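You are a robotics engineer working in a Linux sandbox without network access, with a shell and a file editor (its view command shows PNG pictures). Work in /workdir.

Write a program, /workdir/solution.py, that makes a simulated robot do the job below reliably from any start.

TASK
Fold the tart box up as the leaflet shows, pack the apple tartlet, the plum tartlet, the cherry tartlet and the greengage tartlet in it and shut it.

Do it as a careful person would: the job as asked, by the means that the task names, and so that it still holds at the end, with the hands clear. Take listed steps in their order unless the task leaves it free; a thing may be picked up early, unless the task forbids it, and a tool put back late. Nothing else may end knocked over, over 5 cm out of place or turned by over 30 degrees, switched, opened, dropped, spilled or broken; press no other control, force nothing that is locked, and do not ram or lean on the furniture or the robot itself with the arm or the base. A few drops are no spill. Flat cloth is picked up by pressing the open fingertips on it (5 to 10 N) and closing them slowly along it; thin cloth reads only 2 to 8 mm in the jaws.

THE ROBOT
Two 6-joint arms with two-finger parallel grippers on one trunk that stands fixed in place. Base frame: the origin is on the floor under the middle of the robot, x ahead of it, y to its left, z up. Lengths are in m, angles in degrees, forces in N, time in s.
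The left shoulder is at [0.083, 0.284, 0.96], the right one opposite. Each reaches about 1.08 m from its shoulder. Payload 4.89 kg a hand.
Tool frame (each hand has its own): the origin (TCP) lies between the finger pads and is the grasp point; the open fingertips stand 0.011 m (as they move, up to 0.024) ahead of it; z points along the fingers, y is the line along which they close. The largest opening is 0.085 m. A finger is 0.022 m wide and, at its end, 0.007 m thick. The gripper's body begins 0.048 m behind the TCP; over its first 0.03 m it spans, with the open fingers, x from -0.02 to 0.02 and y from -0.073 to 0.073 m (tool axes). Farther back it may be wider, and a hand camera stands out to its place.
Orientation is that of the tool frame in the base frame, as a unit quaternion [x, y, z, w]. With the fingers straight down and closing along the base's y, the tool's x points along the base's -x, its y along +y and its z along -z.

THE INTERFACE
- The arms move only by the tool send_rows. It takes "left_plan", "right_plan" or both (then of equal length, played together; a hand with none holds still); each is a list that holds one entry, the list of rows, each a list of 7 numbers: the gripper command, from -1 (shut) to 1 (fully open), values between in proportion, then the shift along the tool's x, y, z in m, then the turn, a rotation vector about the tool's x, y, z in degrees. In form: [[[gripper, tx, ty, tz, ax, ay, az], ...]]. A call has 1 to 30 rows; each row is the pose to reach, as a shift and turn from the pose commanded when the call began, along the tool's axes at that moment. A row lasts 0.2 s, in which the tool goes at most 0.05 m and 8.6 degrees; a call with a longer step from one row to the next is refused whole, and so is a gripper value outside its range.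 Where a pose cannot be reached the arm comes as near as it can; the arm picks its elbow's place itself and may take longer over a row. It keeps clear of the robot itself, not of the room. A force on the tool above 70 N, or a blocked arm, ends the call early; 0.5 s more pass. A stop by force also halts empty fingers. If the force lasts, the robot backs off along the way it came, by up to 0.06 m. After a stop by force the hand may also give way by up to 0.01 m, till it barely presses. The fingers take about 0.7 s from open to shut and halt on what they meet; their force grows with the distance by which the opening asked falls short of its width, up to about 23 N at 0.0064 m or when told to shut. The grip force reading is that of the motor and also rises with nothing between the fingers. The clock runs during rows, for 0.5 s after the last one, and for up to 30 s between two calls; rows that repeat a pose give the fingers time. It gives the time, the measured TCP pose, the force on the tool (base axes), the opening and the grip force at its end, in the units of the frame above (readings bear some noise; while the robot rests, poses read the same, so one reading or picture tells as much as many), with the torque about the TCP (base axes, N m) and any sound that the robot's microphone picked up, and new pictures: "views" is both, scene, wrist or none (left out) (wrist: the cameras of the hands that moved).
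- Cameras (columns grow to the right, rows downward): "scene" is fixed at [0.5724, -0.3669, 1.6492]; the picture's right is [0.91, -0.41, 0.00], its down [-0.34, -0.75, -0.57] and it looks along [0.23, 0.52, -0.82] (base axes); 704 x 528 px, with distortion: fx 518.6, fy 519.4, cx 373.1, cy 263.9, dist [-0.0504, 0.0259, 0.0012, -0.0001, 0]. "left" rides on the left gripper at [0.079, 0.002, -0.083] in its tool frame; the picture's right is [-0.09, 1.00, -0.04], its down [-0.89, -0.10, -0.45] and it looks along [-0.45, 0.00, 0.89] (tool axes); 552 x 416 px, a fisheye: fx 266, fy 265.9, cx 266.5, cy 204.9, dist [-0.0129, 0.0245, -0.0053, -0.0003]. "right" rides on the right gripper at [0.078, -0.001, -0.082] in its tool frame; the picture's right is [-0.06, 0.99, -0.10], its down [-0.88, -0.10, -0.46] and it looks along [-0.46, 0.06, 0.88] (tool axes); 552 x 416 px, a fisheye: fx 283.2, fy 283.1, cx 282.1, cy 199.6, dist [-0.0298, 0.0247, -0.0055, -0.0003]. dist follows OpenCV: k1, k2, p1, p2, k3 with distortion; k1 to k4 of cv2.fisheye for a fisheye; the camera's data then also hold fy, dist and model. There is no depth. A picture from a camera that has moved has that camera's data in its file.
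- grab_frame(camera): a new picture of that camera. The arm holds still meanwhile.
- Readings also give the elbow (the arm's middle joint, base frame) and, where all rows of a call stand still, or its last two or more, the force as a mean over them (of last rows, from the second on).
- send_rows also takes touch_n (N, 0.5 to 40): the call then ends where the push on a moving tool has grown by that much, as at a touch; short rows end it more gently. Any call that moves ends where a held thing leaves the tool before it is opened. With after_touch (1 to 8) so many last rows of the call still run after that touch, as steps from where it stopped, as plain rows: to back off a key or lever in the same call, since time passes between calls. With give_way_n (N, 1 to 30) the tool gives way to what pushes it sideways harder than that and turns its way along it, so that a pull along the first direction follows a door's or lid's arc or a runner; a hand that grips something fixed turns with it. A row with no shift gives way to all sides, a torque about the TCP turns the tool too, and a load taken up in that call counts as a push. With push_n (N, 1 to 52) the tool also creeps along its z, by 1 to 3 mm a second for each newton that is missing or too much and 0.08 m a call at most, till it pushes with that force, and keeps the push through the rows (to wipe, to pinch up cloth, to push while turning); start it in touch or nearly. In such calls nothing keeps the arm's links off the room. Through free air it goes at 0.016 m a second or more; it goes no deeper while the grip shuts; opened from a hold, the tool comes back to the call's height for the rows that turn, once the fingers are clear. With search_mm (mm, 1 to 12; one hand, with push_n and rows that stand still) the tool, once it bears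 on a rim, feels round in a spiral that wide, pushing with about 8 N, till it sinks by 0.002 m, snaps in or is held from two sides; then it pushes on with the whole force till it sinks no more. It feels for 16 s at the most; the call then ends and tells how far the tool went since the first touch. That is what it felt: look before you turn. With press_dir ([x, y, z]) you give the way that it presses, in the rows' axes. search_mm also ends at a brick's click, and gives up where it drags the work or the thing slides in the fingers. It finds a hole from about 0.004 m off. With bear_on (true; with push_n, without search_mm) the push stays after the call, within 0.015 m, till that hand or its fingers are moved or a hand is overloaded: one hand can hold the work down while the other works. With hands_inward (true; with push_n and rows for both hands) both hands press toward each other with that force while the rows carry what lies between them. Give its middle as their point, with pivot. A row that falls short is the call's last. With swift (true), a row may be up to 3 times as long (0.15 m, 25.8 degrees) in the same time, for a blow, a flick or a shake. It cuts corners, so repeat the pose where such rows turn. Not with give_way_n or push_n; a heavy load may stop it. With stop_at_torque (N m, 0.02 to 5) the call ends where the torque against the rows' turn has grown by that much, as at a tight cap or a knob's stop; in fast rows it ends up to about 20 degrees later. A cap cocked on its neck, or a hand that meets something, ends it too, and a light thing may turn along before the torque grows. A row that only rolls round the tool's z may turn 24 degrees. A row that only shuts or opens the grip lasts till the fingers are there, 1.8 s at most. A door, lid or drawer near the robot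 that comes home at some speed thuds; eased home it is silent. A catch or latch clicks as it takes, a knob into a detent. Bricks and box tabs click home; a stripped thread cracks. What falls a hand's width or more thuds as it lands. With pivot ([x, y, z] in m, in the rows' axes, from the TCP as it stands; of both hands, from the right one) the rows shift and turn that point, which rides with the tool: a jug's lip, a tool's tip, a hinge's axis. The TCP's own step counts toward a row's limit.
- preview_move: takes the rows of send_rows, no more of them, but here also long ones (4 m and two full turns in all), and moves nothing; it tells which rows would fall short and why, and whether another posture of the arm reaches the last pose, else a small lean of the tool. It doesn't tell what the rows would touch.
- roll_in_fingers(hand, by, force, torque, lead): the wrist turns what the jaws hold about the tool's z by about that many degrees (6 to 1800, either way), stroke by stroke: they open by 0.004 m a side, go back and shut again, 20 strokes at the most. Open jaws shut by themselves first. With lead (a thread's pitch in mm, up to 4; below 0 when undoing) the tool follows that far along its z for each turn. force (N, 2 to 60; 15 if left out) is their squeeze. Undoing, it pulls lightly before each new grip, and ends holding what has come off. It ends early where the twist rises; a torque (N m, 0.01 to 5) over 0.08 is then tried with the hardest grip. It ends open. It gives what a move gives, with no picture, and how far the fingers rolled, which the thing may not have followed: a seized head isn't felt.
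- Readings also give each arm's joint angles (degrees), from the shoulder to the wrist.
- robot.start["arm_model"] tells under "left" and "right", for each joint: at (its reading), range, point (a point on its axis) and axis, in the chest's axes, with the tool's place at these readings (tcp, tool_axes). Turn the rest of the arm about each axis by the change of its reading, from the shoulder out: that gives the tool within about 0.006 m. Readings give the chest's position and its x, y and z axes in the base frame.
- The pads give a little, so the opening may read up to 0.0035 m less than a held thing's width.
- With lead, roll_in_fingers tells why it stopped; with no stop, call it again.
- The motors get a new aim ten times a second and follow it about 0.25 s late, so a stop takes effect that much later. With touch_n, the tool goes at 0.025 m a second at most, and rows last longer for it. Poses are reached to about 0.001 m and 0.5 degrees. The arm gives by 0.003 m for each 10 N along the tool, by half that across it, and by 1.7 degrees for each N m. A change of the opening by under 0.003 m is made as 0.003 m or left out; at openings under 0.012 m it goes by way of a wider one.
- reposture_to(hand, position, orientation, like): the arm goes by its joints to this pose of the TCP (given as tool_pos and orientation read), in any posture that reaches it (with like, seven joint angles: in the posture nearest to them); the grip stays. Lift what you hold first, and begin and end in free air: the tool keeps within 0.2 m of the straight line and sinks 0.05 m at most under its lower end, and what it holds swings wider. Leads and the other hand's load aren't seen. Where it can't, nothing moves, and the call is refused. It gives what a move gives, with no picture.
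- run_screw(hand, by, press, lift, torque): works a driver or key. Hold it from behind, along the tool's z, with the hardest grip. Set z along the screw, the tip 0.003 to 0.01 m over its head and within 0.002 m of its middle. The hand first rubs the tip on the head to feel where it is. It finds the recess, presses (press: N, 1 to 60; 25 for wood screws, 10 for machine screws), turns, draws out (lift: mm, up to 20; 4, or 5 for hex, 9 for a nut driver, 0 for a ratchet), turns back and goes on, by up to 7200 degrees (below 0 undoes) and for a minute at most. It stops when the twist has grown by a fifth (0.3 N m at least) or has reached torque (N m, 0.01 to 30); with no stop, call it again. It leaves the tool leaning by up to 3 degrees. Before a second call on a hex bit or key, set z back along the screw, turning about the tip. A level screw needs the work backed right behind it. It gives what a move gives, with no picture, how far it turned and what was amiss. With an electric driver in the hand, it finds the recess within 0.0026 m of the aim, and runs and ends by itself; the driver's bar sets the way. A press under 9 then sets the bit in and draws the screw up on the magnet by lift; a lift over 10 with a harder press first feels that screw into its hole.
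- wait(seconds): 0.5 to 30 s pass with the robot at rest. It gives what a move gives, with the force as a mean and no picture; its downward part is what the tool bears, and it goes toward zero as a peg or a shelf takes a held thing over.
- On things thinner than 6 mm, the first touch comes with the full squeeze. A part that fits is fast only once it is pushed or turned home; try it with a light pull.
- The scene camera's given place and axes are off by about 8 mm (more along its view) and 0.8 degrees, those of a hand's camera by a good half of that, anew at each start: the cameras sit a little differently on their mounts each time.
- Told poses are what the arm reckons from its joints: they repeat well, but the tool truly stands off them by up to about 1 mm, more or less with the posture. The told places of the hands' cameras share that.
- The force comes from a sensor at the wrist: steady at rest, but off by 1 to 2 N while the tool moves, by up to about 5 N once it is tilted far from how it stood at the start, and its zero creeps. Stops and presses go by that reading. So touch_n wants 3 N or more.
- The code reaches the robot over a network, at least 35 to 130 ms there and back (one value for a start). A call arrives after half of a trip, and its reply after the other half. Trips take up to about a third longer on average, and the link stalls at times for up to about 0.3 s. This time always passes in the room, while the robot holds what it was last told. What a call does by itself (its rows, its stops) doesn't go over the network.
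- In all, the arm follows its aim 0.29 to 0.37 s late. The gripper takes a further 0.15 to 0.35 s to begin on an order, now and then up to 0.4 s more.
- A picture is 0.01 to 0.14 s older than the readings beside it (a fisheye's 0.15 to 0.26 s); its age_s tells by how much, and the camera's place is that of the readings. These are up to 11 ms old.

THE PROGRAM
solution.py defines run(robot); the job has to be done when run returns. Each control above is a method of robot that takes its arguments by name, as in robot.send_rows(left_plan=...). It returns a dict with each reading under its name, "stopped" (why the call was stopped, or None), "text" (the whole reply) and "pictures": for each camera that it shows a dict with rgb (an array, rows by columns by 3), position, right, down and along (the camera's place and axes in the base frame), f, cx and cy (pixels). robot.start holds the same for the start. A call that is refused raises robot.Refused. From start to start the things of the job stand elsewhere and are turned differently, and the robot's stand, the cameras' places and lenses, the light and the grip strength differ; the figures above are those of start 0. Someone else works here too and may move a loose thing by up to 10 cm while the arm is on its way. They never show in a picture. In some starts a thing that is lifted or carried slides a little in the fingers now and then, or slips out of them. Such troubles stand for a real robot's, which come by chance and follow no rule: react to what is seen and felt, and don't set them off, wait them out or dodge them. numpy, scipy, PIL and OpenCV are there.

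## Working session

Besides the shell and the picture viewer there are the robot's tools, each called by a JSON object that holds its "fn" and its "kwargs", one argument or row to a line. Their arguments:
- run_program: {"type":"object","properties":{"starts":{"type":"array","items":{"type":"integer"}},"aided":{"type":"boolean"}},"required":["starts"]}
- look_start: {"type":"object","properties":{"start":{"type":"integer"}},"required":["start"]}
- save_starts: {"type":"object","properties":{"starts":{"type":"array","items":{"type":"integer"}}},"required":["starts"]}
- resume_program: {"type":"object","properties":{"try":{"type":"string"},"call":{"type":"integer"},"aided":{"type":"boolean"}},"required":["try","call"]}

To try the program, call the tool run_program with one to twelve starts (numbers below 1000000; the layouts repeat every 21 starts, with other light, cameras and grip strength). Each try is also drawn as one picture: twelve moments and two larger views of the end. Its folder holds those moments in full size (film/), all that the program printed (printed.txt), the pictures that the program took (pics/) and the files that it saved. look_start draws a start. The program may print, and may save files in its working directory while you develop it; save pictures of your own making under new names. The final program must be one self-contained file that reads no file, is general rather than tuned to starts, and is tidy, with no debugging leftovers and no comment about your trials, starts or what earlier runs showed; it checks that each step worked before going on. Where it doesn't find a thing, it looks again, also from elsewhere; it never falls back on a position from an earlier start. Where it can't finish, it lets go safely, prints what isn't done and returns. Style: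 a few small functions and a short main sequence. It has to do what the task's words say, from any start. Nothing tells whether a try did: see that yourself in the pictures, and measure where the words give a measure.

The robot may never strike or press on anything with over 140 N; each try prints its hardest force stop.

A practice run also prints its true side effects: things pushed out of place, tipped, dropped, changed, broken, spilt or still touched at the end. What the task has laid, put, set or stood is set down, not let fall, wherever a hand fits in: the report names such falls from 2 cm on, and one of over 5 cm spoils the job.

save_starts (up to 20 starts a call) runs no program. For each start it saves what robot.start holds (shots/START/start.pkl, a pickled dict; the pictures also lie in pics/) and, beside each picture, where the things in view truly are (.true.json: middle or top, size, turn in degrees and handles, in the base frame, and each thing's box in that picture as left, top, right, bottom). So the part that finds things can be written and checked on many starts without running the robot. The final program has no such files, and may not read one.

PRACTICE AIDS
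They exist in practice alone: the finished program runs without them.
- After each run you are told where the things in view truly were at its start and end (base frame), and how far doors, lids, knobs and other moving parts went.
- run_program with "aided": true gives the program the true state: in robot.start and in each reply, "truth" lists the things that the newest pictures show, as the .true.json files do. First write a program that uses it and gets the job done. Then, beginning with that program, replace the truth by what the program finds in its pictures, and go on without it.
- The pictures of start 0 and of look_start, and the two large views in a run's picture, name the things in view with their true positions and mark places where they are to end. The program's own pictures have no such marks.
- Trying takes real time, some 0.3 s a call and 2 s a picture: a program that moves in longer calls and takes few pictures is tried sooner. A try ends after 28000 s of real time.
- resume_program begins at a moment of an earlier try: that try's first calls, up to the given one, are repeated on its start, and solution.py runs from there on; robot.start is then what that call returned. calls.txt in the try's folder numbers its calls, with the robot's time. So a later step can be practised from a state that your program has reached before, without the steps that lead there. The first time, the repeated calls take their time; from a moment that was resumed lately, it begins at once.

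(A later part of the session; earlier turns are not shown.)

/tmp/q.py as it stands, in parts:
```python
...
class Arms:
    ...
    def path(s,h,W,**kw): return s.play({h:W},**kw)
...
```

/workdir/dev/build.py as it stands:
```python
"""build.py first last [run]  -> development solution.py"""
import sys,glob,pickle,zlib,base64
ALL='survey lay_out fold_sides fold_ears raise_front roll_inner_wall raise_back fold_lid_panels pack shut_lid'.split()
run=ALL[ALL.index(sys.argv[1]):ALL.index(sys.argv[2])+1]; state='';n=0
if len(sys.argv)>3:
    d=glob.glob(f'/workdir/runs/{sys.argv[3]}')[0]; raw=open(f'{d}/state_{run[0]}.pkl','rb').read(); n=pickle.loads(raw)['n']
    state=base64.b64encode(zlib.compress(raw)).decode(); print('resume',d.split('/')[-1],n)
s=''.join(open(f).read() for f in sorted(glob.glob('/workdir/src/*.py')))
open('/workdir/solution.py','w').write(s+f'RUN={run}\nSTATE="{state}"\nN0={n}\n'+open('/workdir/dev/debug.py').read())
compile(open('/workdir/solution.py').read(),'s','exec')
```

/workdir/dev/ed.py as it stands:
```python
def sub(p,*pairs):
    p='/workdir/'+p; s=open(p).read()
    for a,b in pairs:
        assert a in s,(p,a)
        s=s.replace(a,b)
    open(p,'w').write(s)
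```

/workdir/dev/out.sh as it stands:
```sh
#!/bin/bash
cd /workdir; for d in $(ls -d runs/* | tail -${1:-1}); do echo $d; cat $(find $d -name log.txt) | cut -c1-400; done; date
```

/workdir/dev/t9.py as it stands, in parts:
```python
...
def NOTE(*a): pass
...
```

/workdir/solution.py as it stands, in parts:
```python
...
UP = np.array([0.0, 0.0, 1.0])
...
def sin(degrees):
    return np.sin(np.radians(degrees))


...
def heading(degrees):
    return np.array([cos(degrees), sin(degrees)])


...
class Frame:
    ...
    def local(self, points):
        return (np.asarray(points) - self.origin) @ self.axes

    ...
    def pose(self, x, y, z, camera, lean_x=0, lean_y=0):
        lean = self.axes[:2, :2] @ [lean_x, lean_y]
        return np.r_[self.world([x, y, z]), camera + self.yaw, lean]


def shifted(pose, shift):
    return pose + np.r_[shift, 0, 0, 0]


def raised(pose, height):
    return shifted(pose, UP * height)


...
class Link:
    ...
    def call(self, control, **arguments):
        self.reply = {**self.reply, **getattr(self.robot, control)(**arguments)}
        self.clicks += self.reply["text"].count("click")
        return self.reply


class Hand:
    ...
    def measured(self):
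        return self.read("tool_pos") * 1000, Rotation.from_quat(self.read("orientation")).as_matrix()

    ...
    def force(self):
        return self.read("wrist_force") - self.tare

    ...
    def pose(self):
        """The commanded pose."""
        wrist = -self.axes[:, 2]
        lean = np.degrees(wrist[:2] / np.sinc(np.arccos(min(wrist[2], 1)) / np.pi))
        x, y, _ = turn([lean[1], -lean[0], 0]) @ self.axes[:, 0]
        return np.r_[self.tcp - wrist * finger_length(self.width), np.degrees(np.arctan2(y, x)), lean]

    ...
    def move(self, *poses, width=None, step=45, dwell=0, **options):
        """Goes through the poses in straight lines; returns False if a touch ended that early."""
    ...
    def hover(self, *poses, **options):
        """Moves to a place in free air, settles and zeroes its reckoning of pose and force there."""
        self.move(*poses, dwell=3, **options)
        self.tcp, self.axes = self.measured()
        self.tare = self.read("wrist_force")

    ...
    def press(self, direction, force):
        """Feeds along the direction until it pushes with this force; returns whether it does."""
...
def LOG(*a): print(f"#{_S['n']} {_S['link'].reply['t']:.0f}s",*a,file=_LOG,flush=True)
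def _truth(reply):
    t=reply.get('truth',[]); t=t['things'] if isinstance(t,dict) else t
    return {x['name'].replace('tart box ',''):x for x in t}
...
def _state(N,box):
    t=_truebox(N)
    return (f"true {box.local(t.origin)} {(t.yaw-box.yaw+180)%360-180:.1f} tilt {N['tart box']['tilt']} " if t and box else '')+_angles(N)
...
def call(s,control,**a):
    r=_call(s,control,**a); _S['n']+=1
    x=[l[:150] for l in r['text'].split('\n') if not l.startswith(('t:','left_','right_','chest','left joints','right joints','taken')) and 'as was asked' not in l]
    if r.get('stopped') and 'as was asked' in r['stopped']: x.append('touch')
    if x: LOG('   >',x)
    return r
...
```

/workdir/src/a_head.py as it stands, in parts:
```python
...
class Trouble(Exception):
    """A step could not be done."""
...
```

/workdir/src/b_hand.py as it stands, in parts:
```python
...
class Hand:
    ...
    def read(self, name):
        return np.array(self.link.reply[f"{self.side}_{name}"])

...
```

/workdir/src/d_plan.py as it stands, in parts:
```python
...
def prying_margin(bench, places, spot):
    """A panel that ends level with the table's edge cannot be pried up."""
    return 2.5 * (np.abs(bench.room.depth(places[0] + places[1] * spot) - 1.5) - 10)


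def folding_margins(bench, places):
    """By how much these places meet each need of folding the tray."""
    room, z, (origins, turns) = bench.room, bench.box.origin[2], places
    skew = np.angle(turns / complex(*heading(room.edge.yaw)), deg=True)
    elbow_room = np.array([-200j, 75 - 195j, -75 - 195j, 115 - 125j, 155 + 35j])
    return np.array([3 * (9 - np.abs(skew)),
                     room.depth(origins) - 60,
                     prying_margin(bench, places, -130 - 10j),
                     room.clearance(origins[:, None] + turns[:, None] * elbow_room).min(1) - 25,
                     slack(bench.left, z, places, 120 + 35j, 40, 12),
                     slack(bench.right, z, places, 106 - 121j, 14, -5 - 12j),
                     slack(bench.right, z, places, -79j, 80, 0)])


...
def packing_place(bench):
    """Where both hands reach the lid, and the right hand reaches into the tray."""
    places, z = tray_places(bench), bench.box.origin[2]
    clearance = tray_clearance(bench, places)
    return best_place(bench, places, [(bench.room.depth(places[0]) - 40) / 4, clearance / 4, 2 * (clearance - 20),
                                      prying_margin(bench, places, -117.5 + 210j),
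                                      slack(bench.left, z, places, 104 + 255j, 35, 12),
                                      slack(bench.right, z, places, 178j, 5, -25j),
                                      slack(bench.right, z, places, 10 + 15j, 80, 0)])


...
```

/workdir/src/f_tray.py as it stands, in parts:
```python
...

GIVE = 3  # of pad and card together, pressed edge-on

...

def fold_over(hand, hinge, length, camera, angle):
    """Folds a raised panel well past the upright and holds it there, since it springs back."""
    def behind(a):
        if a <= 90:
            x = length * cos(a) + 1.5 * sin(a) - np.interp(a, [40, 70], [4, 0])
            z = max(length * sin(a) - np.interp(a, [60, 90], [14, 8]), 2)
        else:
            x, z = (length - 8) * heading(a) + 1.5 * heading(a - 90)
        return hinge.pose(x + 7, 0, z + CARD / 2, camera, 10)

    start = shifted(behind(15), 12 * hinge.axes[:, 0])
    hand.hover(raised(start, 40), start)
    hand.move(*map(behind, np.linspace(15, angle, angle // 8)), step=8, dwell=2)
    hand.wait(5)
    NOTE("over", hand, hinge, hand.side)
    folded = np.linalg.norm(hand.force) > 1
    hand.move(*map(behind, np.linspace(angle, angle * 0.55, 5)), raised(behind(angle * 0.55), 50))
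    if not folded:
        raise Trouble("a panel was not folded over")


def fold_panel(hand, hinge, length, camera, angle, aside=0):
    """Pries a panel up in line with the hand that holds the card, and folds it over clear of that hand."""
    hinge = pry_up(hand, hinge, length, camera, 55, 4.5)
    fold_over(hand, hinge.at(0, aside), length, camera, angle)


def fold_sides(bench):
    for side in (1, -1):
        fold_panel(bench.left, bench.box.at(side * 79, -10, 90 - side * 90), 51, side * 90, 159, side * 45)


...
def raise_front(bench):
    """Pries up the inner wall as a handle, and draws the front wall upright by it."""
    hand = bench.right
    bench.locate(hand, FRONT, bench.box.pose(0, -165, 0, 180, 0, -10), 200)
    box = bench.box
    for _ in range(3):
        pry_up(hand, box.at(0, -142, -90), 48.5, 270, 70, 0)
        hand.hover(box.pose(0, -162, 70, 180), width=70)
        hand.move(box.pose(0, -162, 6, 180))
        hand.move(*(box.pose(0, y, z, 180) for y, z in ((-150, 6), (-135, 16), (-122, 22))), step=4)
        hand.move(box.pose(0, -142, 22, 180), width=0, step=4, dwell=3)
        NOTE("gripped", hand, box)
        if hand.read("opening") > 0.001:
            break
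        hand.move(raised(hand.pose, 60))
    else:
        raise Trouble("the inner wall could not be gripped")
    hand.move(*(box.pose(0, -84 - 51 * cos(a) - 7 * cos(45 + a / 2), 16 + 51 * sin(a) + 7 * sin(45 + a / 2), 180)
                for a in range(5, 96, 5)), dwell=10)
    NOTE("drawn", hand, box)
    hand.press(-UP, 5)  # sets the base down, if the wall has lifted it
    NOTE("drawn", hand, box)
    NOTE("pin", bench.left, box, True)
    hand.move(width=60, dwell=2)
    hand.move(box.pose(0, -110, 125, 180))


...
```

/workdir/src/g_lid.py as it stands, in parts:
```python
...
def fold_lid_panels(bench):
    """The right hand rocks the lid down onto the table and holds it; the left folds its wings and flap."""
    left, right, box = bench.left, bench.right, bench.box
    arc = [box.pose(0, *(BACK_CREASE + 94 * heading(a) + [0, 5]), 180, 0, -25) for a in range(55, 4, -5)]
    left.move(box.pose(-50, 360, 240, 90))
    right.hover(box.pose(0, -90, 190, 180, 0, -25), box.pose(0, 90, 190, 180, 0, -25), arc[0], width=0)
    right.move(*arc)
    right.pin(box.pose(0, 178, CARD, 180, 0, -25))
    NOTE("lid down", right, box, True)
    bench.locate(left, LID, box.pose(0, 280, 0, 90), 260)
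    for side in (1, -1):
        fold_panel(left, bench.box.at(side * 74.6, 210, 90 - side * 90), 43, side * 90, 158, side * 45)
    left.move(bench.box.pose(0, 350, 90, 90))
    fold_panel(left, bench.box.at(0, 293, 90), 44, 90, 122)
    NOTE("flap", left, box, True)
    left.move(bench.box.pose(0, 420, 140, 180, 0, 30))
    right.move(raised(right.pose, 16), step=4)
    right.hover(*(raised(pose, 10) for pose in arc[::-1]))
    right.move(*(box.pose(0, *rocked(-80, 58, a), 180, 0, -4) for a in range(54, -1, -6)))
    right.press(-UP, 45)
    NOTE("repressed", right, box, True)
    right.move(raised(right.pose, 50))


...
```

```bash
cd /workdir && cat > dev/prytest.py <<'E'
def prytest(b):
    hand=b.left; R=b.right; hinge=b.box.at(79,-10,0); length=51; camera=90; outward=hinge.axes[:,0]
    def say(a):
        F=hand.force@hinge.axes
        N=_truth(b.link.call('grab_frame',camera='left')); t=hinge.local(hand.tip); rs=N.get('right side',{}).get('now',0); w=-hand.measured()[1][:,2]@hinge.axes
        LOG(a,'meas',t,'F',F,'RS',rs,'overlap',round(51*sin(rs)+3-(t[2]+7*w[0]-11*w[1]),1),_state(N,b.box)[:28])
    def at(crease,radius,a):
        roll,twist,lean=np.interp(a,[0,6],[0,14]),np.interp(a,[6,8],[-8,5]),np.interp(a,[8,24],[0,15])
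        x,z=radius*heading(a)+(7+5*abs(sin(twist)))*heading(-lean)
        return hinge.pose(crease+x,0,z-11*sin(roll),camera+twist*sin(camera),lean,roll*sin(camera))
    for attempt in range(1):
        start=at(0,length+7,0)
        hand.hover(raised(start,70),raised(start,5),width=0)
        hand.move(raised(start,-3),dwell=2); say('down')
        hand.move(shifted(hand.pose,-10*outward),step=4,dwell=2); say('in')
        hand.press(-outward,7); say('pressed')
        crease=(hand.tip-start[:3])@outward+7; radius=length+(hand.pose[:3]-hand.tip)@outward
        LOG('crease',crease,radius)
        for a in [0,2,4,6,7,8,10,12,14,17,20,25,30,40,50]:
            hand.move(at(crease,radius-np.interp(a,[8,16],[0,3]),a),dwell=2); say(a)
            if np.linalg.norm(hand.force)<2: break
        hand.move(shifted(hand.pose,20*outward+20*UP))
RUN=['prytest']
E
python dev/build.py fold_sides fold_sides 067_start24 && cat dev/prytest.py >> solution.py
```

```text
resume 067_start24 39
```

{"fn": "resume_program", "kwargs": {
  "try": "067_start24",
  "call": 39,
  "aided": true
}}

```text
start 24: the program ran to its end; ended at 149 s after 29 calls; force stops 0; side effects: tart box is still touched; picture: runs/072_start24/film.png
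truly, at the start (base frame, m): tart box middle [0.806, -0.045, 0.743], turned 47.0 degrees; apple tartlet middle [0.753, -0.342, 0.765], turned -92.0 degrees; tart box inside top [0.805, -0.044, 0.745], turned 47.0 degrees; plum tartlet middle [0.718, -0.234, 0.765], turned 122.0 degrees; cherry tartlet middle [0.643, -0.266, 0.765], turned -14.0 degrees; greengage tartlet middle [0.664, -0.351, 0.765], turned 101.0 degrees; tart box left back ear middle [0.655, -0.046, 0.743], turned to 0.0 degrees (shut 90.0, open 0.0); tart box left lid wing middle [0.583, 0.036, 0.743], turned to 0.0 degrees (shut 90.0, open 0.0); tart box back wall middle [0.726, 0.03, 0.743], turned to -0.0 degrees (shut 90.0, open 0.0); tart box lid middle [0.65, 0.102, 0.743], turned to -0.0 degrees (shut 90.0, open 0.0); tart box left side middle [0.734, -0.121, 0.743], turned to -0.0 degrees (shut 90.0, open 0.0); tart box lid flap middle [0.578, 0.171, 0.743], turned to -0.0 degrees (shut 90.0, open 0.0); tart box right lid wing middle [0.713, 0.173, 0.743], turned to 0.0 degrees (shut 90.0, open 0.0); tart box right back ear middle [0.798, 0.106, 0.743], turned to 0.0 degrees (shut 90.0, open 0.0); pastry board middle [0.705, -0.287, 0.748], turned -166.0 degrees; tart box right side middle [0.878, 0.031, 0.743], turned to -0.0 degrees (shut 90.0, open 0.0)
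truly, at the end (base frame, m): tart box middle [0.692, 0.078, 0.743], turned -1.0 degrees; apple tartlet middle [0.753, -0.342, 0.765], turned -92.0 degrees; tart box inside top [0.692, 0.08, 0.745], turned -1.0 degrees; cherry tartlet middle [0.643, -0.266, 0.765], turned -14.0 degrees; tart box front wall middle [0.69, -0.031, 0.743], turned to 0.1 degrees (shut 90.0, open 0.0); tart box right side middle [0.796, 0.077, 0.743], turned to 0.2 degrees (shut 90.0, open 0.0); tart box wall top middle [0.69, -0.06, 0.743], turned to -0.1 degrees (shut 90.0, open 0.0); tart box inner wall middle [0.69, -0.089, 0.743], turned to -0.1 degrees (shut 90.0, open 0.0); tart box left front ear middle [0.586, -0.031, 0.743], turned to 0.0 degrees (shut 90.0, open 0.0); tart box right front ear middle [0.795, -0.033, 0.743], turned to 0.0 degrees (shut 90.0, open 0.0); tart box left side middle [0.587, 0.079, 0.743], turned to 0.0 degrees (shut 90.0, open 0.0); tart box right back ear middle [0.797, 0.187, 0.743], turned to 0.0 degrees (shut 90.0, open 0.0); tart box back wall middle [0.693, 0.188, 0.743], turned to 0.0 degrees (shut 90.0, open 0.0); tart box left back ear middle [0.588, 0.189, 0.743], turned to 0.0 degrees (shut 90.0, open 0.0); tart box right lid wing middle [0.788, 0.295, 0.743], turned to 0.0 degrees (shut 90.0, open 0.0); tart box lid middle [0.694, 0.293, 0.743], turned to -0.0 degrees (shut 90.0, open 0.0)
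truly, parts that move: tart box left back ear turns from 90 (shut) to 0 (open) degrees: 0 at the start, 0 to 0 on the way, 0 at the end; tart box left lid wing turns from 90 (shut) to 0 (open) degrees: 0 at the start, -0.1 to 0 on the way, -0.1 at the end; tart box back wall turns from 90 (shut) to 0 (open) degrees: -0 at the start, -0 to -0 on the way, 0 at the end; tart box lid turns from 90 (shut) to 0 (open) degrees: -0 at the start, -0 to -0 on the way, -0 at the end; tart box left side turns from 90 (shut) to 0 (open) degrees: -0 at the start, -0 to -0 on the way, 0 at the end; tart box lid flap turns from 90 (shut) to 0 (open) degrees: -0 at the start, -0 to -0 on the way, -0 at the end; tart box right lid wing turns from 90 (shut) to 0 (open) degrees: 0 at the start, 0 to 0 on the way, 0 at the end; tart box right back ear turns from 90 (shut) to 0 (open) degrees: 0 at the start, 0 to 0 on the way, 0 at the end
```

```bash
cd /workdir && dev/out.sh
```

```text
runs/072_start24
#42 129s down meas [66.  -0.2  0.1] F [-0.1  0.6  5.6] RS 0.0 overlap 2.9 true [-0.8  0.1 -0.1] -0.3 t
#44 131s in meas [57.3 -0.4 -0. ] F [2.7 0.  3.8] RS 0.0 overlap 3.0 true [-0.8  0.1 -0.1] -0.3 t
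#46 133s pressed meas [56.5 -0.4  0. ] F [ 6.1 -1.6  3.8] RS 0.0 overlap 3.1 true [-0.8  0.1 -0.1] -0.3 t
#46 133s crease -2.1597715000618827 48.43973597704219
#48 134s 0 meas [56.1 -0.3  0.3] F [ 7.3 -1.9 -1. ] RS 0.2 overlap 2.9 true [-0.8  0.1 -0.1] -0.3 t
#50 136s 2 meas [56.3 -0.4  1.9] F [ 5.6 -0.1 -1.4] RS 2.5 overlap 4.3 true [-0.8  0.  -0.1] -0.3 t
#52 137s 4 meas [54.9 -0.6  2.3] F [ 1.8 -0.4  1.2] RS -0.0 overlap 2.5 true [-0.8 -0.2 -0.1] -0.3 t
#54 139s 6 meas [54.3  0.4  3.4] F [2.2 0.2 0.2] RS -0.0 overlap 2.2 true [-0.8 -0.2 -0.1] -0.3 t
#56 140s 7 meas [55.2  0.8  3.1] F [ 6.1  2.  -0.5] RS 0.3 overlap 2.8 true [-0.9 -0.3 -0.1] -0.2 t
#58 142s 8 meas [55.3  0.7  4.2] F [ 6.3  1.9 -0.7] RS 1.3 overlap 2.6 true [-0.8 -0.3 -0.1] -0.3 t
#60 143s 10 meas [55.   0.6  5.1] F [ 8.5  0.2 -0.5] RS 2.7 overlap 2.8 true [-0.9 -0.2 -0.1] -0.2 t
#62 144s 12 meas [53.9  0.6  6.5] F [10.3  0.6 -1. ] RS 4.6 overlap 2.8 true [-0.9 -0.2 -0.1] -0.2 t
#64 146s 14 meas [53.6  0.7  8.4] F [10.8  0.1 -1.2] RS 6.7 overlap 2.6 true [-1.1 -0.3 -0.1] -0.1 t
#66 148s 17 meas [48.5 -0.4  9.4] F [-0.4 -0.  -0.2] RS 0.2 overlap -4.6 true [-1.1 -0.2 -0.1] -0.0 t
#68 149s == done prytest true [-1.1 -0.2 -0.1] -0.1 tilt 0 
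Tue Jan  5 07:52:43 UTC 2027
```

```bash
cd /workdir && cat > dev/prytest.py <<'E'
def prytest(b):
    hand=b.left; R=b.right; hinge=b.box.at(79,-10,0); length=51; camera=90; outward=hinge.axes[:,0]
    def say(a):
        F=hand.force@hinge.axes
        N=_truth(b.link.call('grab_frame',camera='left')); t=hinge.local(hand.tip); rs=N.get('right side',{}).get('now',0); w=-hand.measured()[1][:,2]@hinge.axes
        LOG(a,'meas',t,'F',F,'RS',rs,'overlap',round(51*sin(rs)+3-(t[2]+7*w[0]-11*w[1]),1),_state(N,b.box)[:28])
    def at(crease,radius,a):
        roll,twist,lean=np.interp(a,[0,4],[0,9]),np.interp(a,[4,6],[-4,3]),np.interp(a,[5,15],[0,15])
        x,z=radius*heading(a)+7*heading(-lean)
        return hinge.pose(crease+x,7*sin(twist)*sin(camera),z-11*sin(roll),camera+twist*sin(camera),lean,roll*sin(camera))
    for attempt in range(1):
        start=at(0,length+7,0)
        hand.hover(raised(start,70),raised(start,5),width=0)
        hand.move(raised(start,-3),dwell=2); say('down')
        hand.move(raised(start,-12),dwell=2); say('hard down')
        hand.move(raised(start,-3),dwell=2)
        hand.move(shifted(hand.pose,-10*outward),step=4,dwell=2); say('in')
        hand.press(-outward,14); say('pressed')
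        crease=(hand.tip-start[:3])@outward+7; radius=length+(hand.pose[:3]-hand.tip)@outward
        LOG('crease',crease,radius)
        for a in [0,1,2,3,4,5,6,8,10,12,14,17,20,25,30,40,50]:
            hand.move(at(crease,radius,a),dwell=2); say(a)
            if np.linalg.norm(hand.force)<2: break
        hand.move(shifted(hand.pose,20*outward+20*UP))
RUN=['prytest']
E
python dev/build.py fold_sides fold_sides 067_start24 && cat dev/prytest.py >> solution.py
```

```text
resume 067_start24 39
```

{"fn": "resume_program", "kwargs": {
  "try": "067_start24",
  "call": 39,
  "aided": true
}}

```text
start 24: the program ran to its end; ended at 150 s after 29 calls; force stops 0; side effects: tart box is still touched; picture: runs/073_start24/film.png
truly, at the start (base frame, m): tart box middle [0.806, -0.045, 0.743], turned 47.0 degrees; apple tartlet middle [0.753, -0.342, 0.765], turned -92.0 degrees; tart box inside top [0.805, -0.044, 0.745], turned 47.0 degrees; plum tartlet middle [0.718, -0.234, 0.765], turned 122.0 degrees; cherry tartlet middle [0.643, -0.266, 0.765], turned -14.0 degrees; greengage tartlet middle [0.664, -0.351, 0.765], turned 101.0 degrees; tart box left back ear middle [0.655, -0.046, 0.743], turned to 0.0 degrees (shut 90.0, open 0.0); tart box left lid wing middle [0.583, 0.036, 0.743], turned to 0.0 degrees (shut 90.0, open 0.0); tart box back wall middle [0.726, 0.03, 0.743], turned to -0.0 degrees (shut 90.0, open 0.0); tart box lid middle [0.65, 0.102, 0.743], turned to -0.0 degrees (shut 90.0, open 0.0); tart box left side middle [0.734, -0.121, 0.743], turned to -0.0 degrees (shut 90.0, open 0.0); tart box lid flap middle [0.578, 0.171, 0.743], turned to -0.0 degrees (shut 90.0, open 0.0); tart box right lid wing middle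 [0.713, 0.173, 0.743], turned to 0.0 degrees (shut 90.0, open 0.0); tart box right back ear middle [0.798, 0.106, 0.743], turned to 0.0 degrees (shut 90.0, open 0.0); pastry board middle [0.705, -0.287, 0.748], turned -166.0 degrees; tart box right side middle [0.878, 0.031, 0.743], turned to -0.0 degrees (shut 90.0, open 0.0)
truly, at the end (base frame, m): tart box middle [0.691, 0.078, 0.743], turned 0.0 degrees; apple tartlet middle [0.753, -0.342, 0.765], turned -92.0 degrees; tart box inside top [0.691, 0.08, 0.745], turned 0.0 degrees; plum tartlet middle [0.718, -0.234, 0.765], turned 122.0 degrees; cherry tartlet middle [0.643, -0.266, 0.765], turned -14.0 degrees; greengage tartlet middle [0.664, -0.351, 0.765], turned 101.0 degrees; tart box front wall middle [0.69, -0.031, 0.743], turned to 0.1 degrees (shut 90.0, open 0.0); tart box right side middle [0.796, 0.078, 0.743], turned to -0.0 degrees (shut 90.0, open 0.0); tart box wall top middle [0.69, -0.06, 0.743], turned to -0.1 degrees (shut 90.0, open 0.0); tart box inner wall middle [0.69, -0.089, 0.743], turned to -0.1 degrees (shut 90.0, open 0.0); tart box left front ear middle [0.586, -0.031, 0.743], turned to 0.0 degrees (shut 90.0, open 0.0); tart box right front ear middle [0.795, -0.032, 0.743], turned to 0.1 degrees (shut 90.0, open 0.0); tart box left side middle [0.586, 0.079, 0.743], turned to 0.0 degrees (shut 90.0, open 0.0); tart box right back ear middle [0.796, 0.187, 0.743], turned to 0.1 degrees (shut 90.0, open 0.0); tart box back wall middle [0.692, 0.188, 0.743], turned to 0.0 degrees (shut 90.0, open 0.0); tart box left back ear middle [0.588, 0.188, 0.743], turned to 0.0 degrees (shut 90.0, open 0.0)
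truly, parts that move: tart box left back ear turns from 90 (shut) to 0 (open) degrees: 0 at the start, 0 to 0 on the way, 0 at the end; tart box left lid wing turns from 90 (shut) to 0 (open) degrees: 0 at the start, -0.1 to 0 on the way, -0.1 at the end; tart box back wall turns from 90 (shut) to 0 (open) degrees: -0 at the start, -0 to -0 on the way, 0 at the end; tart box lid turns from 90 (shut) to 0 (open) degrees: -0 at the start, -0 to -0 on the way, -0 at the end; tart box left side turns from 90 (shut) to 0 (open) degrees: -0 at the start, -0 to -0 on the way, 0 at the end; tart box lid flap turns from 90 (shut) to 0 (open) degrees: -0 at the start, -0 to -0 on the way, -0 at the end; tart box right lid wing turns from 90 (shut) to 0 (open) degrees: 0 at the start, 0 to 0 on the way, 0 at the end; tart box right back ear turns from 90 (shut) to 0 (open) degrees: 0 at the start, 0 to 0.1 on the way, 0.1 at the end
```

```bash
cd /workdir && dev/out.sh
```

```text
runs/073_start24
#42 129s down meas [64.8 -1.2  0.1] F [-1.7 -0.   4.9] RS 0.0 overlap 2.9 true [-0.8  0.1 -0.1] -0.3 t
#44 131s hard down meas [65.1 -1.2 -0. ] F [-4.2  0.6 21.9] RS 0.0 overlap 3.0 true [-0.8  0.1 -0.1] -0.3 t
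#47 134s in meas [56.7 -0.5 -0.1] F [ 3.5 -0.5  4.3] RS 0.0 overlap 3.1 true [-0.8 -0.1 -0.1] -0.3 t
#50 137s pressed meas [54.6 -0.3  0. ] F [13.9 -0.2  2.4] RS 0.0 overlap 3.2 true [-0.9 -0.2 -0.1] -0.2 t
#50 137s crease -3.429949605719642 45.87365719809771
#52 138s 0 meas [54.2 -0.1  1.4] F [12.9 -0.8 -0.7] RS 1.4 overlap 3.0 true [-1.1 -0.2 -0.1] -0.0 t
#54 140s 1 meas [53.9  0.   2.3] F [12.8  0.7 -0.5] RS 3.0 overlap 3.9 true [-1.6 -0.2 -0.1] -0.0 t
#56 141s 2 meas [49.7 -0.9  3.8] F [0.9 0.8 3.7] RS -0.0 overlap 0.1 true [-1.7 -0.2 -0.1] 0.1 ti
#58 143s 3 meas [49.2 -0.5  3.9] F [-1.3 -0.1  3.5] RS -0.0 overlap 0.4 true [-1.7 -0.2 -0.1] 0.1 ti
#60 144s 4 meas [49.3 -0.9  4.3] F [0.8 0.6 2.8] RS -0.0 overlap 0.4 true [-1.7 -0.2 -0.1] 0.1 ti
#62 146s 5 meas [48.8 -0.3  4.5] F [1.1 0.  2.7] RS -0.0 overlap 0.3 true [-1.6 -0.2 -0.1] 0.0 ti
#64 147s 6 meas [48.8  0.4  4.5] F [ 1.  -0.8  2.1] RS -0.0 overlap 0.0 true [-1.7 -0.2 -0.1] 0.1 ti
#66 149s 8 meas [48.6  1.1  4.5] F [0.9 0.4 0.6] RS -0.0 overlap -0.3 true [-1.7 -0.2 -0.1] 0.1 ti
#68 150s == done prytest true [-1.6 -0.2 -0.1] 0.0 tilt 0 
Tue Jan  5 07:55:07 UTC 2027
```

```bash
cd /workdir && cat > dev/prytest.py <<'E'
def prytest(b):
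    hand=b.left; R=b.right; hinge=b.box.at(79,-30,0); length=51; camera=180; outward=hinge.axes[:,0]
    def say(a):
        F=hand.force@hinge.axes
        N=_truth(b.link.call('grab_frame',camera='left')); t=hinge.local(hand.tip); rs=N.get('right side',{}).get('now',0); w=-hand.measured()[1][:,2]@hinge.axes
        LOG(a,'meas',t,'F',F,'RS',rs,'overlap',round(51*sin(rs)+3-(t[2]+11*w[0]-15.5*w[1]),1),_state(N,b.box)[:28])
    def at(crease,radius,a):
        roll,twist,lean=np.interp(a,[0,4],[0,6]),np.interp(a,[4,6],[-4,4]),np.interp(a,[6,16],[0,18])
        x,z=radius*heading(a)+11*heading(-lean)
        return hinge.pose(crease+x,11*sin(twist),z-15.5*sin(roll),camera+twist,lean,roll)
    for attempt in range(1):
        start=at(0,length+7,0)
        hand.hover(raised(start,70),raised(start,5),width=24)
        hand.move(raised(start,-3),dwell=2); say('down')
        b.link.call('grab_frame',camera='scene')
        hand.move(shifted(hand.pose,-10*outward),step=4,dwell=2); say('in')
        hand.press(-outward,13); say('pressed')
        crease=(hand.tip-start[:3])@outward+7; radius=length+(hand.pose[:3]-hand.tip)@outward
        LOG('crease',crease,radius)
        for a in [0,1,2,3,4,5,6,8,10,12,14,17,20,25,30,40,50]:
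            hand.move(at(crease,radius,a),dwell=2); say(a)
            if np.linalg.norm(hand.force)<2: break
        hand.move(shifted(hand.pose,20*outward+20*UP))
RUN=['prytest']
E
python dev/build.py fold_sides fold_sides 067_start24 && cat dev/prytest.py >> solution.py
```

```text
resume 067_start24 39
```

{"fn": "resume_program", "kwargs": {
  "try": "067_start24",
  "call": 39,
  "aided": true
}}

```text
start 24: the program ran to its end; ended at 161 s after 44 calls; force stops 0; side effects: tart box is still touched; picture: runs/074_start24/film.png
truly, at the start (base frame, m): tart box middle [0.806, -0.045, 0.743], turned 47.0 degrees; apple tartlet middle [0.753, -0.342, 0.765], turned -92.0 degrees; tart box inside top [0.805, -0.044, 0.745], turned 47.0 degrees; plum tartlet middle [0.718, -0.234, 0.765], turned 122.0 degrees; cherry tartlet middle [0.643, -0.266, 0.765], turned -14.0 degrees; greengage tartlet middle [0.664, -0.351, 0.765], turned 101.0 degrees; tart box left back ear middle [0.655, -0.046, 0.743], turned to 0.0 degrees (shut 90.0, open 0.0); tart box left lid wing middle [0.583, 0.036, 0.743], turned to 0.0 degrees (shut 90.0, open 0.0); tart box back wall middle [0.726, 0.03, 0.743], turned to -0.0 degrees (shut 90.0, open 0.0); tart box lid middle [0.65, 0.102, 0.743], turned to -0.0 degrees (shut 90.0, open 0.0); tart box left side middle [0.734, -0.121, 0.743], turned to -0.0 degrees (shut 90.0, open 0.0); tart box lid flap middle [0.578, 0.171, 0.743], turned to -0.0 degrees (shut 90.0, open 0.0); tart box right lid wing middle [0.713, 0.173, 0.743], turned to 0.0 degrees (shut 90.0, open 0.0); tart box right back ear middle [0.798, 0.106, 0.743], turned to 0.0 degrees (shut 90.0, open 0.0); pastry board middle [0.705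, -0.287, 0.748], turned -166.0 degrees; tart box right side middle [0.878, 0.031, 0.743], turned to -0.0 degrees (shut 90.0, open 0.0)
truly, at the end (base frame, m): tart box middle [0.691, 0.078, 0.743], turned 0.0 degrees; apple tartlet middle [0.753, -0.342, 0.765], turned -92.0 degrees; tart box inside top [0.691, 0.08, 0.745], turned 0.0 degrees; plum tartlet middle [0.718, -0.234, 0.765], turned 122.0 degrees; cherry tartlet middle [0.643, -0.266, 0.765], turned -14.0 degrees; tart box front wall middle [0.69, -0.031, 0.743], turned to 0.1 degrees (shut 90.0, open 0.0); tart box right side middle [0.793, 0.078, 0.752], turned to 21.1 degrees (shut 90.0, open 0.0); tart box wall top middle [0.69, -0.06, 0.743], turned to -0.1 degrees (shut 90.0, open 0.0); tart box inner wall middle [0.69, -0.089, 0.743], turned to -0.1 degrees (shut 90.0, open 0.0); tart box right front ear middle [0.793, -0.032, 0.752], turned to 0.0 degrees (shut 90.0, open 0.0); tart box left front ear middle [0.585, -0.031, 0.743], turned to 0.0 degrees (shut 90.0, open 0.0); tart box left side middle [0.586, 0.079, 0.743], turned to 0.0 degrees (shut 90.0, open 0.0); tart box right back ear middle [0.794, 0.187, 0.752], turned to 0.0 degrees (shut 90.0, open 0.0); tart box back wall middle [0.691, 0.188, 0.743], turned to 0.0 degrees (shut 90.0, open 0.0); tart box left back ear middle [0.587, 0.188, 0.743], turned to 0.0 degrees (shut 90.0, open 0.0); tart box right lid wing middle [0.786, 0.295, 0.743], turned to 0.0 degrees (shut 90.0, open 0.0)
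truly, parts that move: tart box left back ear turns from 90 (shut) to 0 (open) degrees: 0 at the start, 0 to 0 on the way, 0 at the end; tart box left lid wing turns from 90 (shut) to 0 (open) degrees: 0 at the start, -0.1 to 0 on the way, -0.1 at the end; tart box back wall turns from 90 (shut) to 0 (open) degrees: -0 at the start, -0 to -0 on the way, 0 at the end; tart box lid turns from 90 (shut) to 0 (open) degrees: -0 at the start, -0 to -0 on the way, -0 at the end; tart box left side turns from 90 (shut) to 0 (open) degrees: -0 at the start, -0 to -0 on the way, 0 at the end; tart box lid flap turns from 90 (shut) to 0 (open) degrees: -0 at the start, -0 to -0 on the way, -0 at the end; tart box right lid wing turns from 90 (shut) to 0 (open) degrees: 0 at the start, 0 to 0 on the way, 0 at the end; tart box right back ear turns from 90 (shut) to 0 (open) degrees: 0 at the start, 0 to 0 on the way, 0 at the end
```

```bash
cd /workdir && dev/out.sh
```

```text
runs/074_start24
#42 131s down meas [68.8 -1.2  0.1] F [-2.3  0.5  6.4] RS 0.0 overlap 2.9 true [-0.8  0.1 -0.1] -0.3 t
#45 133s in meas [61.9 -0.6  0.2] F [ 6.7 -1.2  4. ] RS -0.0 overlap 2.9 true [-0.8  0.  -0.1] -0.3 t
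#47 134s pressed meas [61.7 -0.5  0.2] F [13.6 -2.   3. ] RS -0.0 overlap 3.0 true [-0.8  0.  -0.1] -0.3 t
#47 134s crease -0.3031802965736352 45.787309673462424
#49 136s 0 meas [61.5 -0.6  1.3] F [13.9 -2.1 -0.1] RS 1.1 overlap 2.9 true [-0.8  0.  -0.1] -0.3 t
#51 138s 1 meas [61.4 -0.4  1.5] F [14.2 -2.  -0.2] RS 1.7 overlap 3.6 true [-0.9  0.1 -0.1] -0.2 t
#53 139s 2 meas [61.1 -0.4  2.7] F [13.7 -2.2 -0.4] RS 3.6 overlap 4.4 true [-0.9  0.1 -0.1] -0.2 t
#55 140s 3 meas [61.3 -0.3  3.1] F [14.3 -3.7 -0.6] RS 4.3 overlap 5.2 true [-1.1  0.1 -0.1] -0.1 t
#57 142s 4 meas [61.  -0.4  3. ] F [13.8 -2.  -0.3] RS 4.7 overlap 6.0 true [-1.5  0.1 -0.1] -0.1 t
#59 143s 5 meas [60.1  0.4  3.5] F [11.1 -0.  -0.2] RS 5.3 overlap 5.9 true [-1.5  0.1 -0.1] -0.1 t
#61 145s 6 meas [60.8  1.2  3.9] F [13.4 -1.  -1.1] RS 6.0 overlap 6.2 true [-1.6  0.1 -0.1] -0.1 t
#63 146s 8 meas [60.5  1.3  4.6] F [11.1 -0.5 -0.7] RS 7.6 overlap 6.2 true [-1.8  0.1 -0.1] 0.0 ti
#65 148s 10 meas [59.9  1.2  5.4] F [11.2 -0.9 -0.6] RS 9.5 overlap 6.4 true [-1.8  0.1 -0.1] 0.0 ti
#67 149s 12 meas [59.6  1.5  6.5] F [ 9.8 -2.2 -0.5] RS 11.4 overlap 6.3 true [-1.8  0.1 -0.1] 0.0 ti
#69 151s 14 meas [58.8  1.4  7.8] F [ 9.6 -1.4 -0.7] RS 13.5 overlap 6.1 true [-1.9  0.1 -0.1] 0.1 ti
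#71 152s 17 meas [58.1  1.7  8.2] F [ 9.8 -1.9 -0.6] RS 15.0 overlap 6.7 true [-1.9  0.1 -0.1] 0.1 ti
#73 154s 20 meas [57.3  1.6 11.1] F [ 9.8 -1.5 -0.4] RS 18.3 overlap 6.4 true [-1.9  0.  -0.1] 0.1 ti
#75 155s 25 meas [55.5  1.9 15. ] F [10.  -1.1  1.2] RS 23.2 overlap 6.7 true [-2.1  0.  -0.1] 0.2 ti
#77 157s 30 meas [53.5  2.  19.1] F [ 9.8 -0.8  1.2] RS 28.4 overlap 6.6 true [-2.1  0.  -0.1] 0.2 ti
#79 158s 40 meas [47.7  1.4 25.6] F [ 6.3 -0.2  1.5] RS 39.7 overlap 8.2 true [-2.1 -0.1 -0.1] 0.2 ti
#81 160s 50 meas [41.9  1.6 30.9] F [ 5.  -1.1  1.7] RS 48.9 overlap 8.8 true [-2.1 -0.3 -0.1] 0.2 ti
#83 161s == done prytest true [-2.1 -0.3 -0.1] 0.2 tilt 0 RS=21
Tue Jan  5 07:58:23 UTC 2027
```

```bash
cd /workdir && python - <<'E'
import sys; sys.path.insert(0,'dev')
from ed import sub
s=open('src/f_tray.py').read()
a=s.index('GIVE = 3'); b=s.index('def fold_over')
s=s[:a].rstrip('\n')+'''

def prying(hinge, radius, camera, angle):
    """The pose in which the sides of the fingers hold a panel's edge at this angle.

    One finger lifts the edge a little by friction; the other stays low, takes it over and leans in under it."""
    roll = np.interp(angle, [0, 4], [0, 6])
    twist = np.interp(angle, [4, 6], [-4, 4])
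    lean = np.interp(angle, [6, 18], [0, 18])
    x, z = radius * heading(angle) + 11 * heading(-lean)
    return hinge.pose(x, 11 * sin(twist), z - 15.5 * sin(roll), camera + twist, lean, roll)


def pry_up(hand, hinge, length, camera, angle):
    """Raises a flat panel by its edge; returns the hinge as felt."""
    outward, start = hinge.axes[:, 0], prying(hinge, length + 7, camera, 0)
    for force in (13, 16, 19, 22):
        hand.hover(raised(start, 70), raised(start, 5), width=24)
        hand.move(raised(start, -2.5), dwell=2)
        NOTE("down", hand, hinge)
        if hand.force[2] < 1.5:  # the fingers are beyond the table's edge
            hand.move(raised(start, -0.5))
        hand.move(shifted(hand.pose, -10 * outward), step=4, dwell=2)
        if hand.press(-outward, force):
            NOTE("edge", hand, hinge)
            felt = hinge.at((hand.tip - start[:3]) @ outward + 7, 0)
            radius = length + (hand.pose[:3] - hand.tip) @ outward
            hand.move(*(prying(felt, radius, camera, a) for a in range(0, 21, 2)), dwell=3)
            NOTE("lifted", hand, hinge)
            if hand.force @ outward > 4:
                hand.move(*(prying(felt, radius, camera, a) for a in range(25, angle + 1, 5)), dwell=3)
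                NOTE("raised", hand, hinge, hand.side)
                hand.move(shifted(hand.pose, 30 * outward + 10 * UP))
                return felt
        hand.move(shifted(hand.pose, 30 * outward + 10 * UP))
    raise Trouble("a panel slips off the fingers")


'''+s[b:]
open('src/f_tray.py','w').write(s)
sub('src/f_tray.py',
('''    hand.hover(raised(start, 40), start)
''','''    hand.hover(raised(start, 40), start, width=0)
'''),
('''    hinge = pry_up(hand, hinge, length, camera, 55, 4.5)
    fold_over(hand, hinge.at(0, aside), length, camera, angle)
''','''    hinge = pry_up(hand, hinge, length, 180 * (abs(hinge.yaw) < 45), 55)
    fold_over(hand, hinge.at(0, aside), length, camera, angle)
'''),
('bench.box.at(side * 79, -10, 90 - side * 90), 51, side * 90, 159, side * 45)','bench.box.at(side * 79, -25, 90 - side * 90), 51, side * 90, 159, side * 60)'),
('48.5, 270, 70, 0)','48.5, 0, 70)'))
sub('src/g_lid.py',('side * 74.6, 210, 90 - side * 90), 43, side * 90, 158, side * 45)','side * 74.6, 215, 90 - side * 90), 43, side * 90, 158, side * 40)'))
sub('src/d_plan.py',('- 1.5) - 10)','- 3.5) - 12)'),('-130 - 10j','-130 - 25j'),('-117.5 + 210j','-117.5 + 215j'))
E
grep -n GIVE src/*.py; python dev/build.py survey shut_lid
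```

```text
(no output)
```

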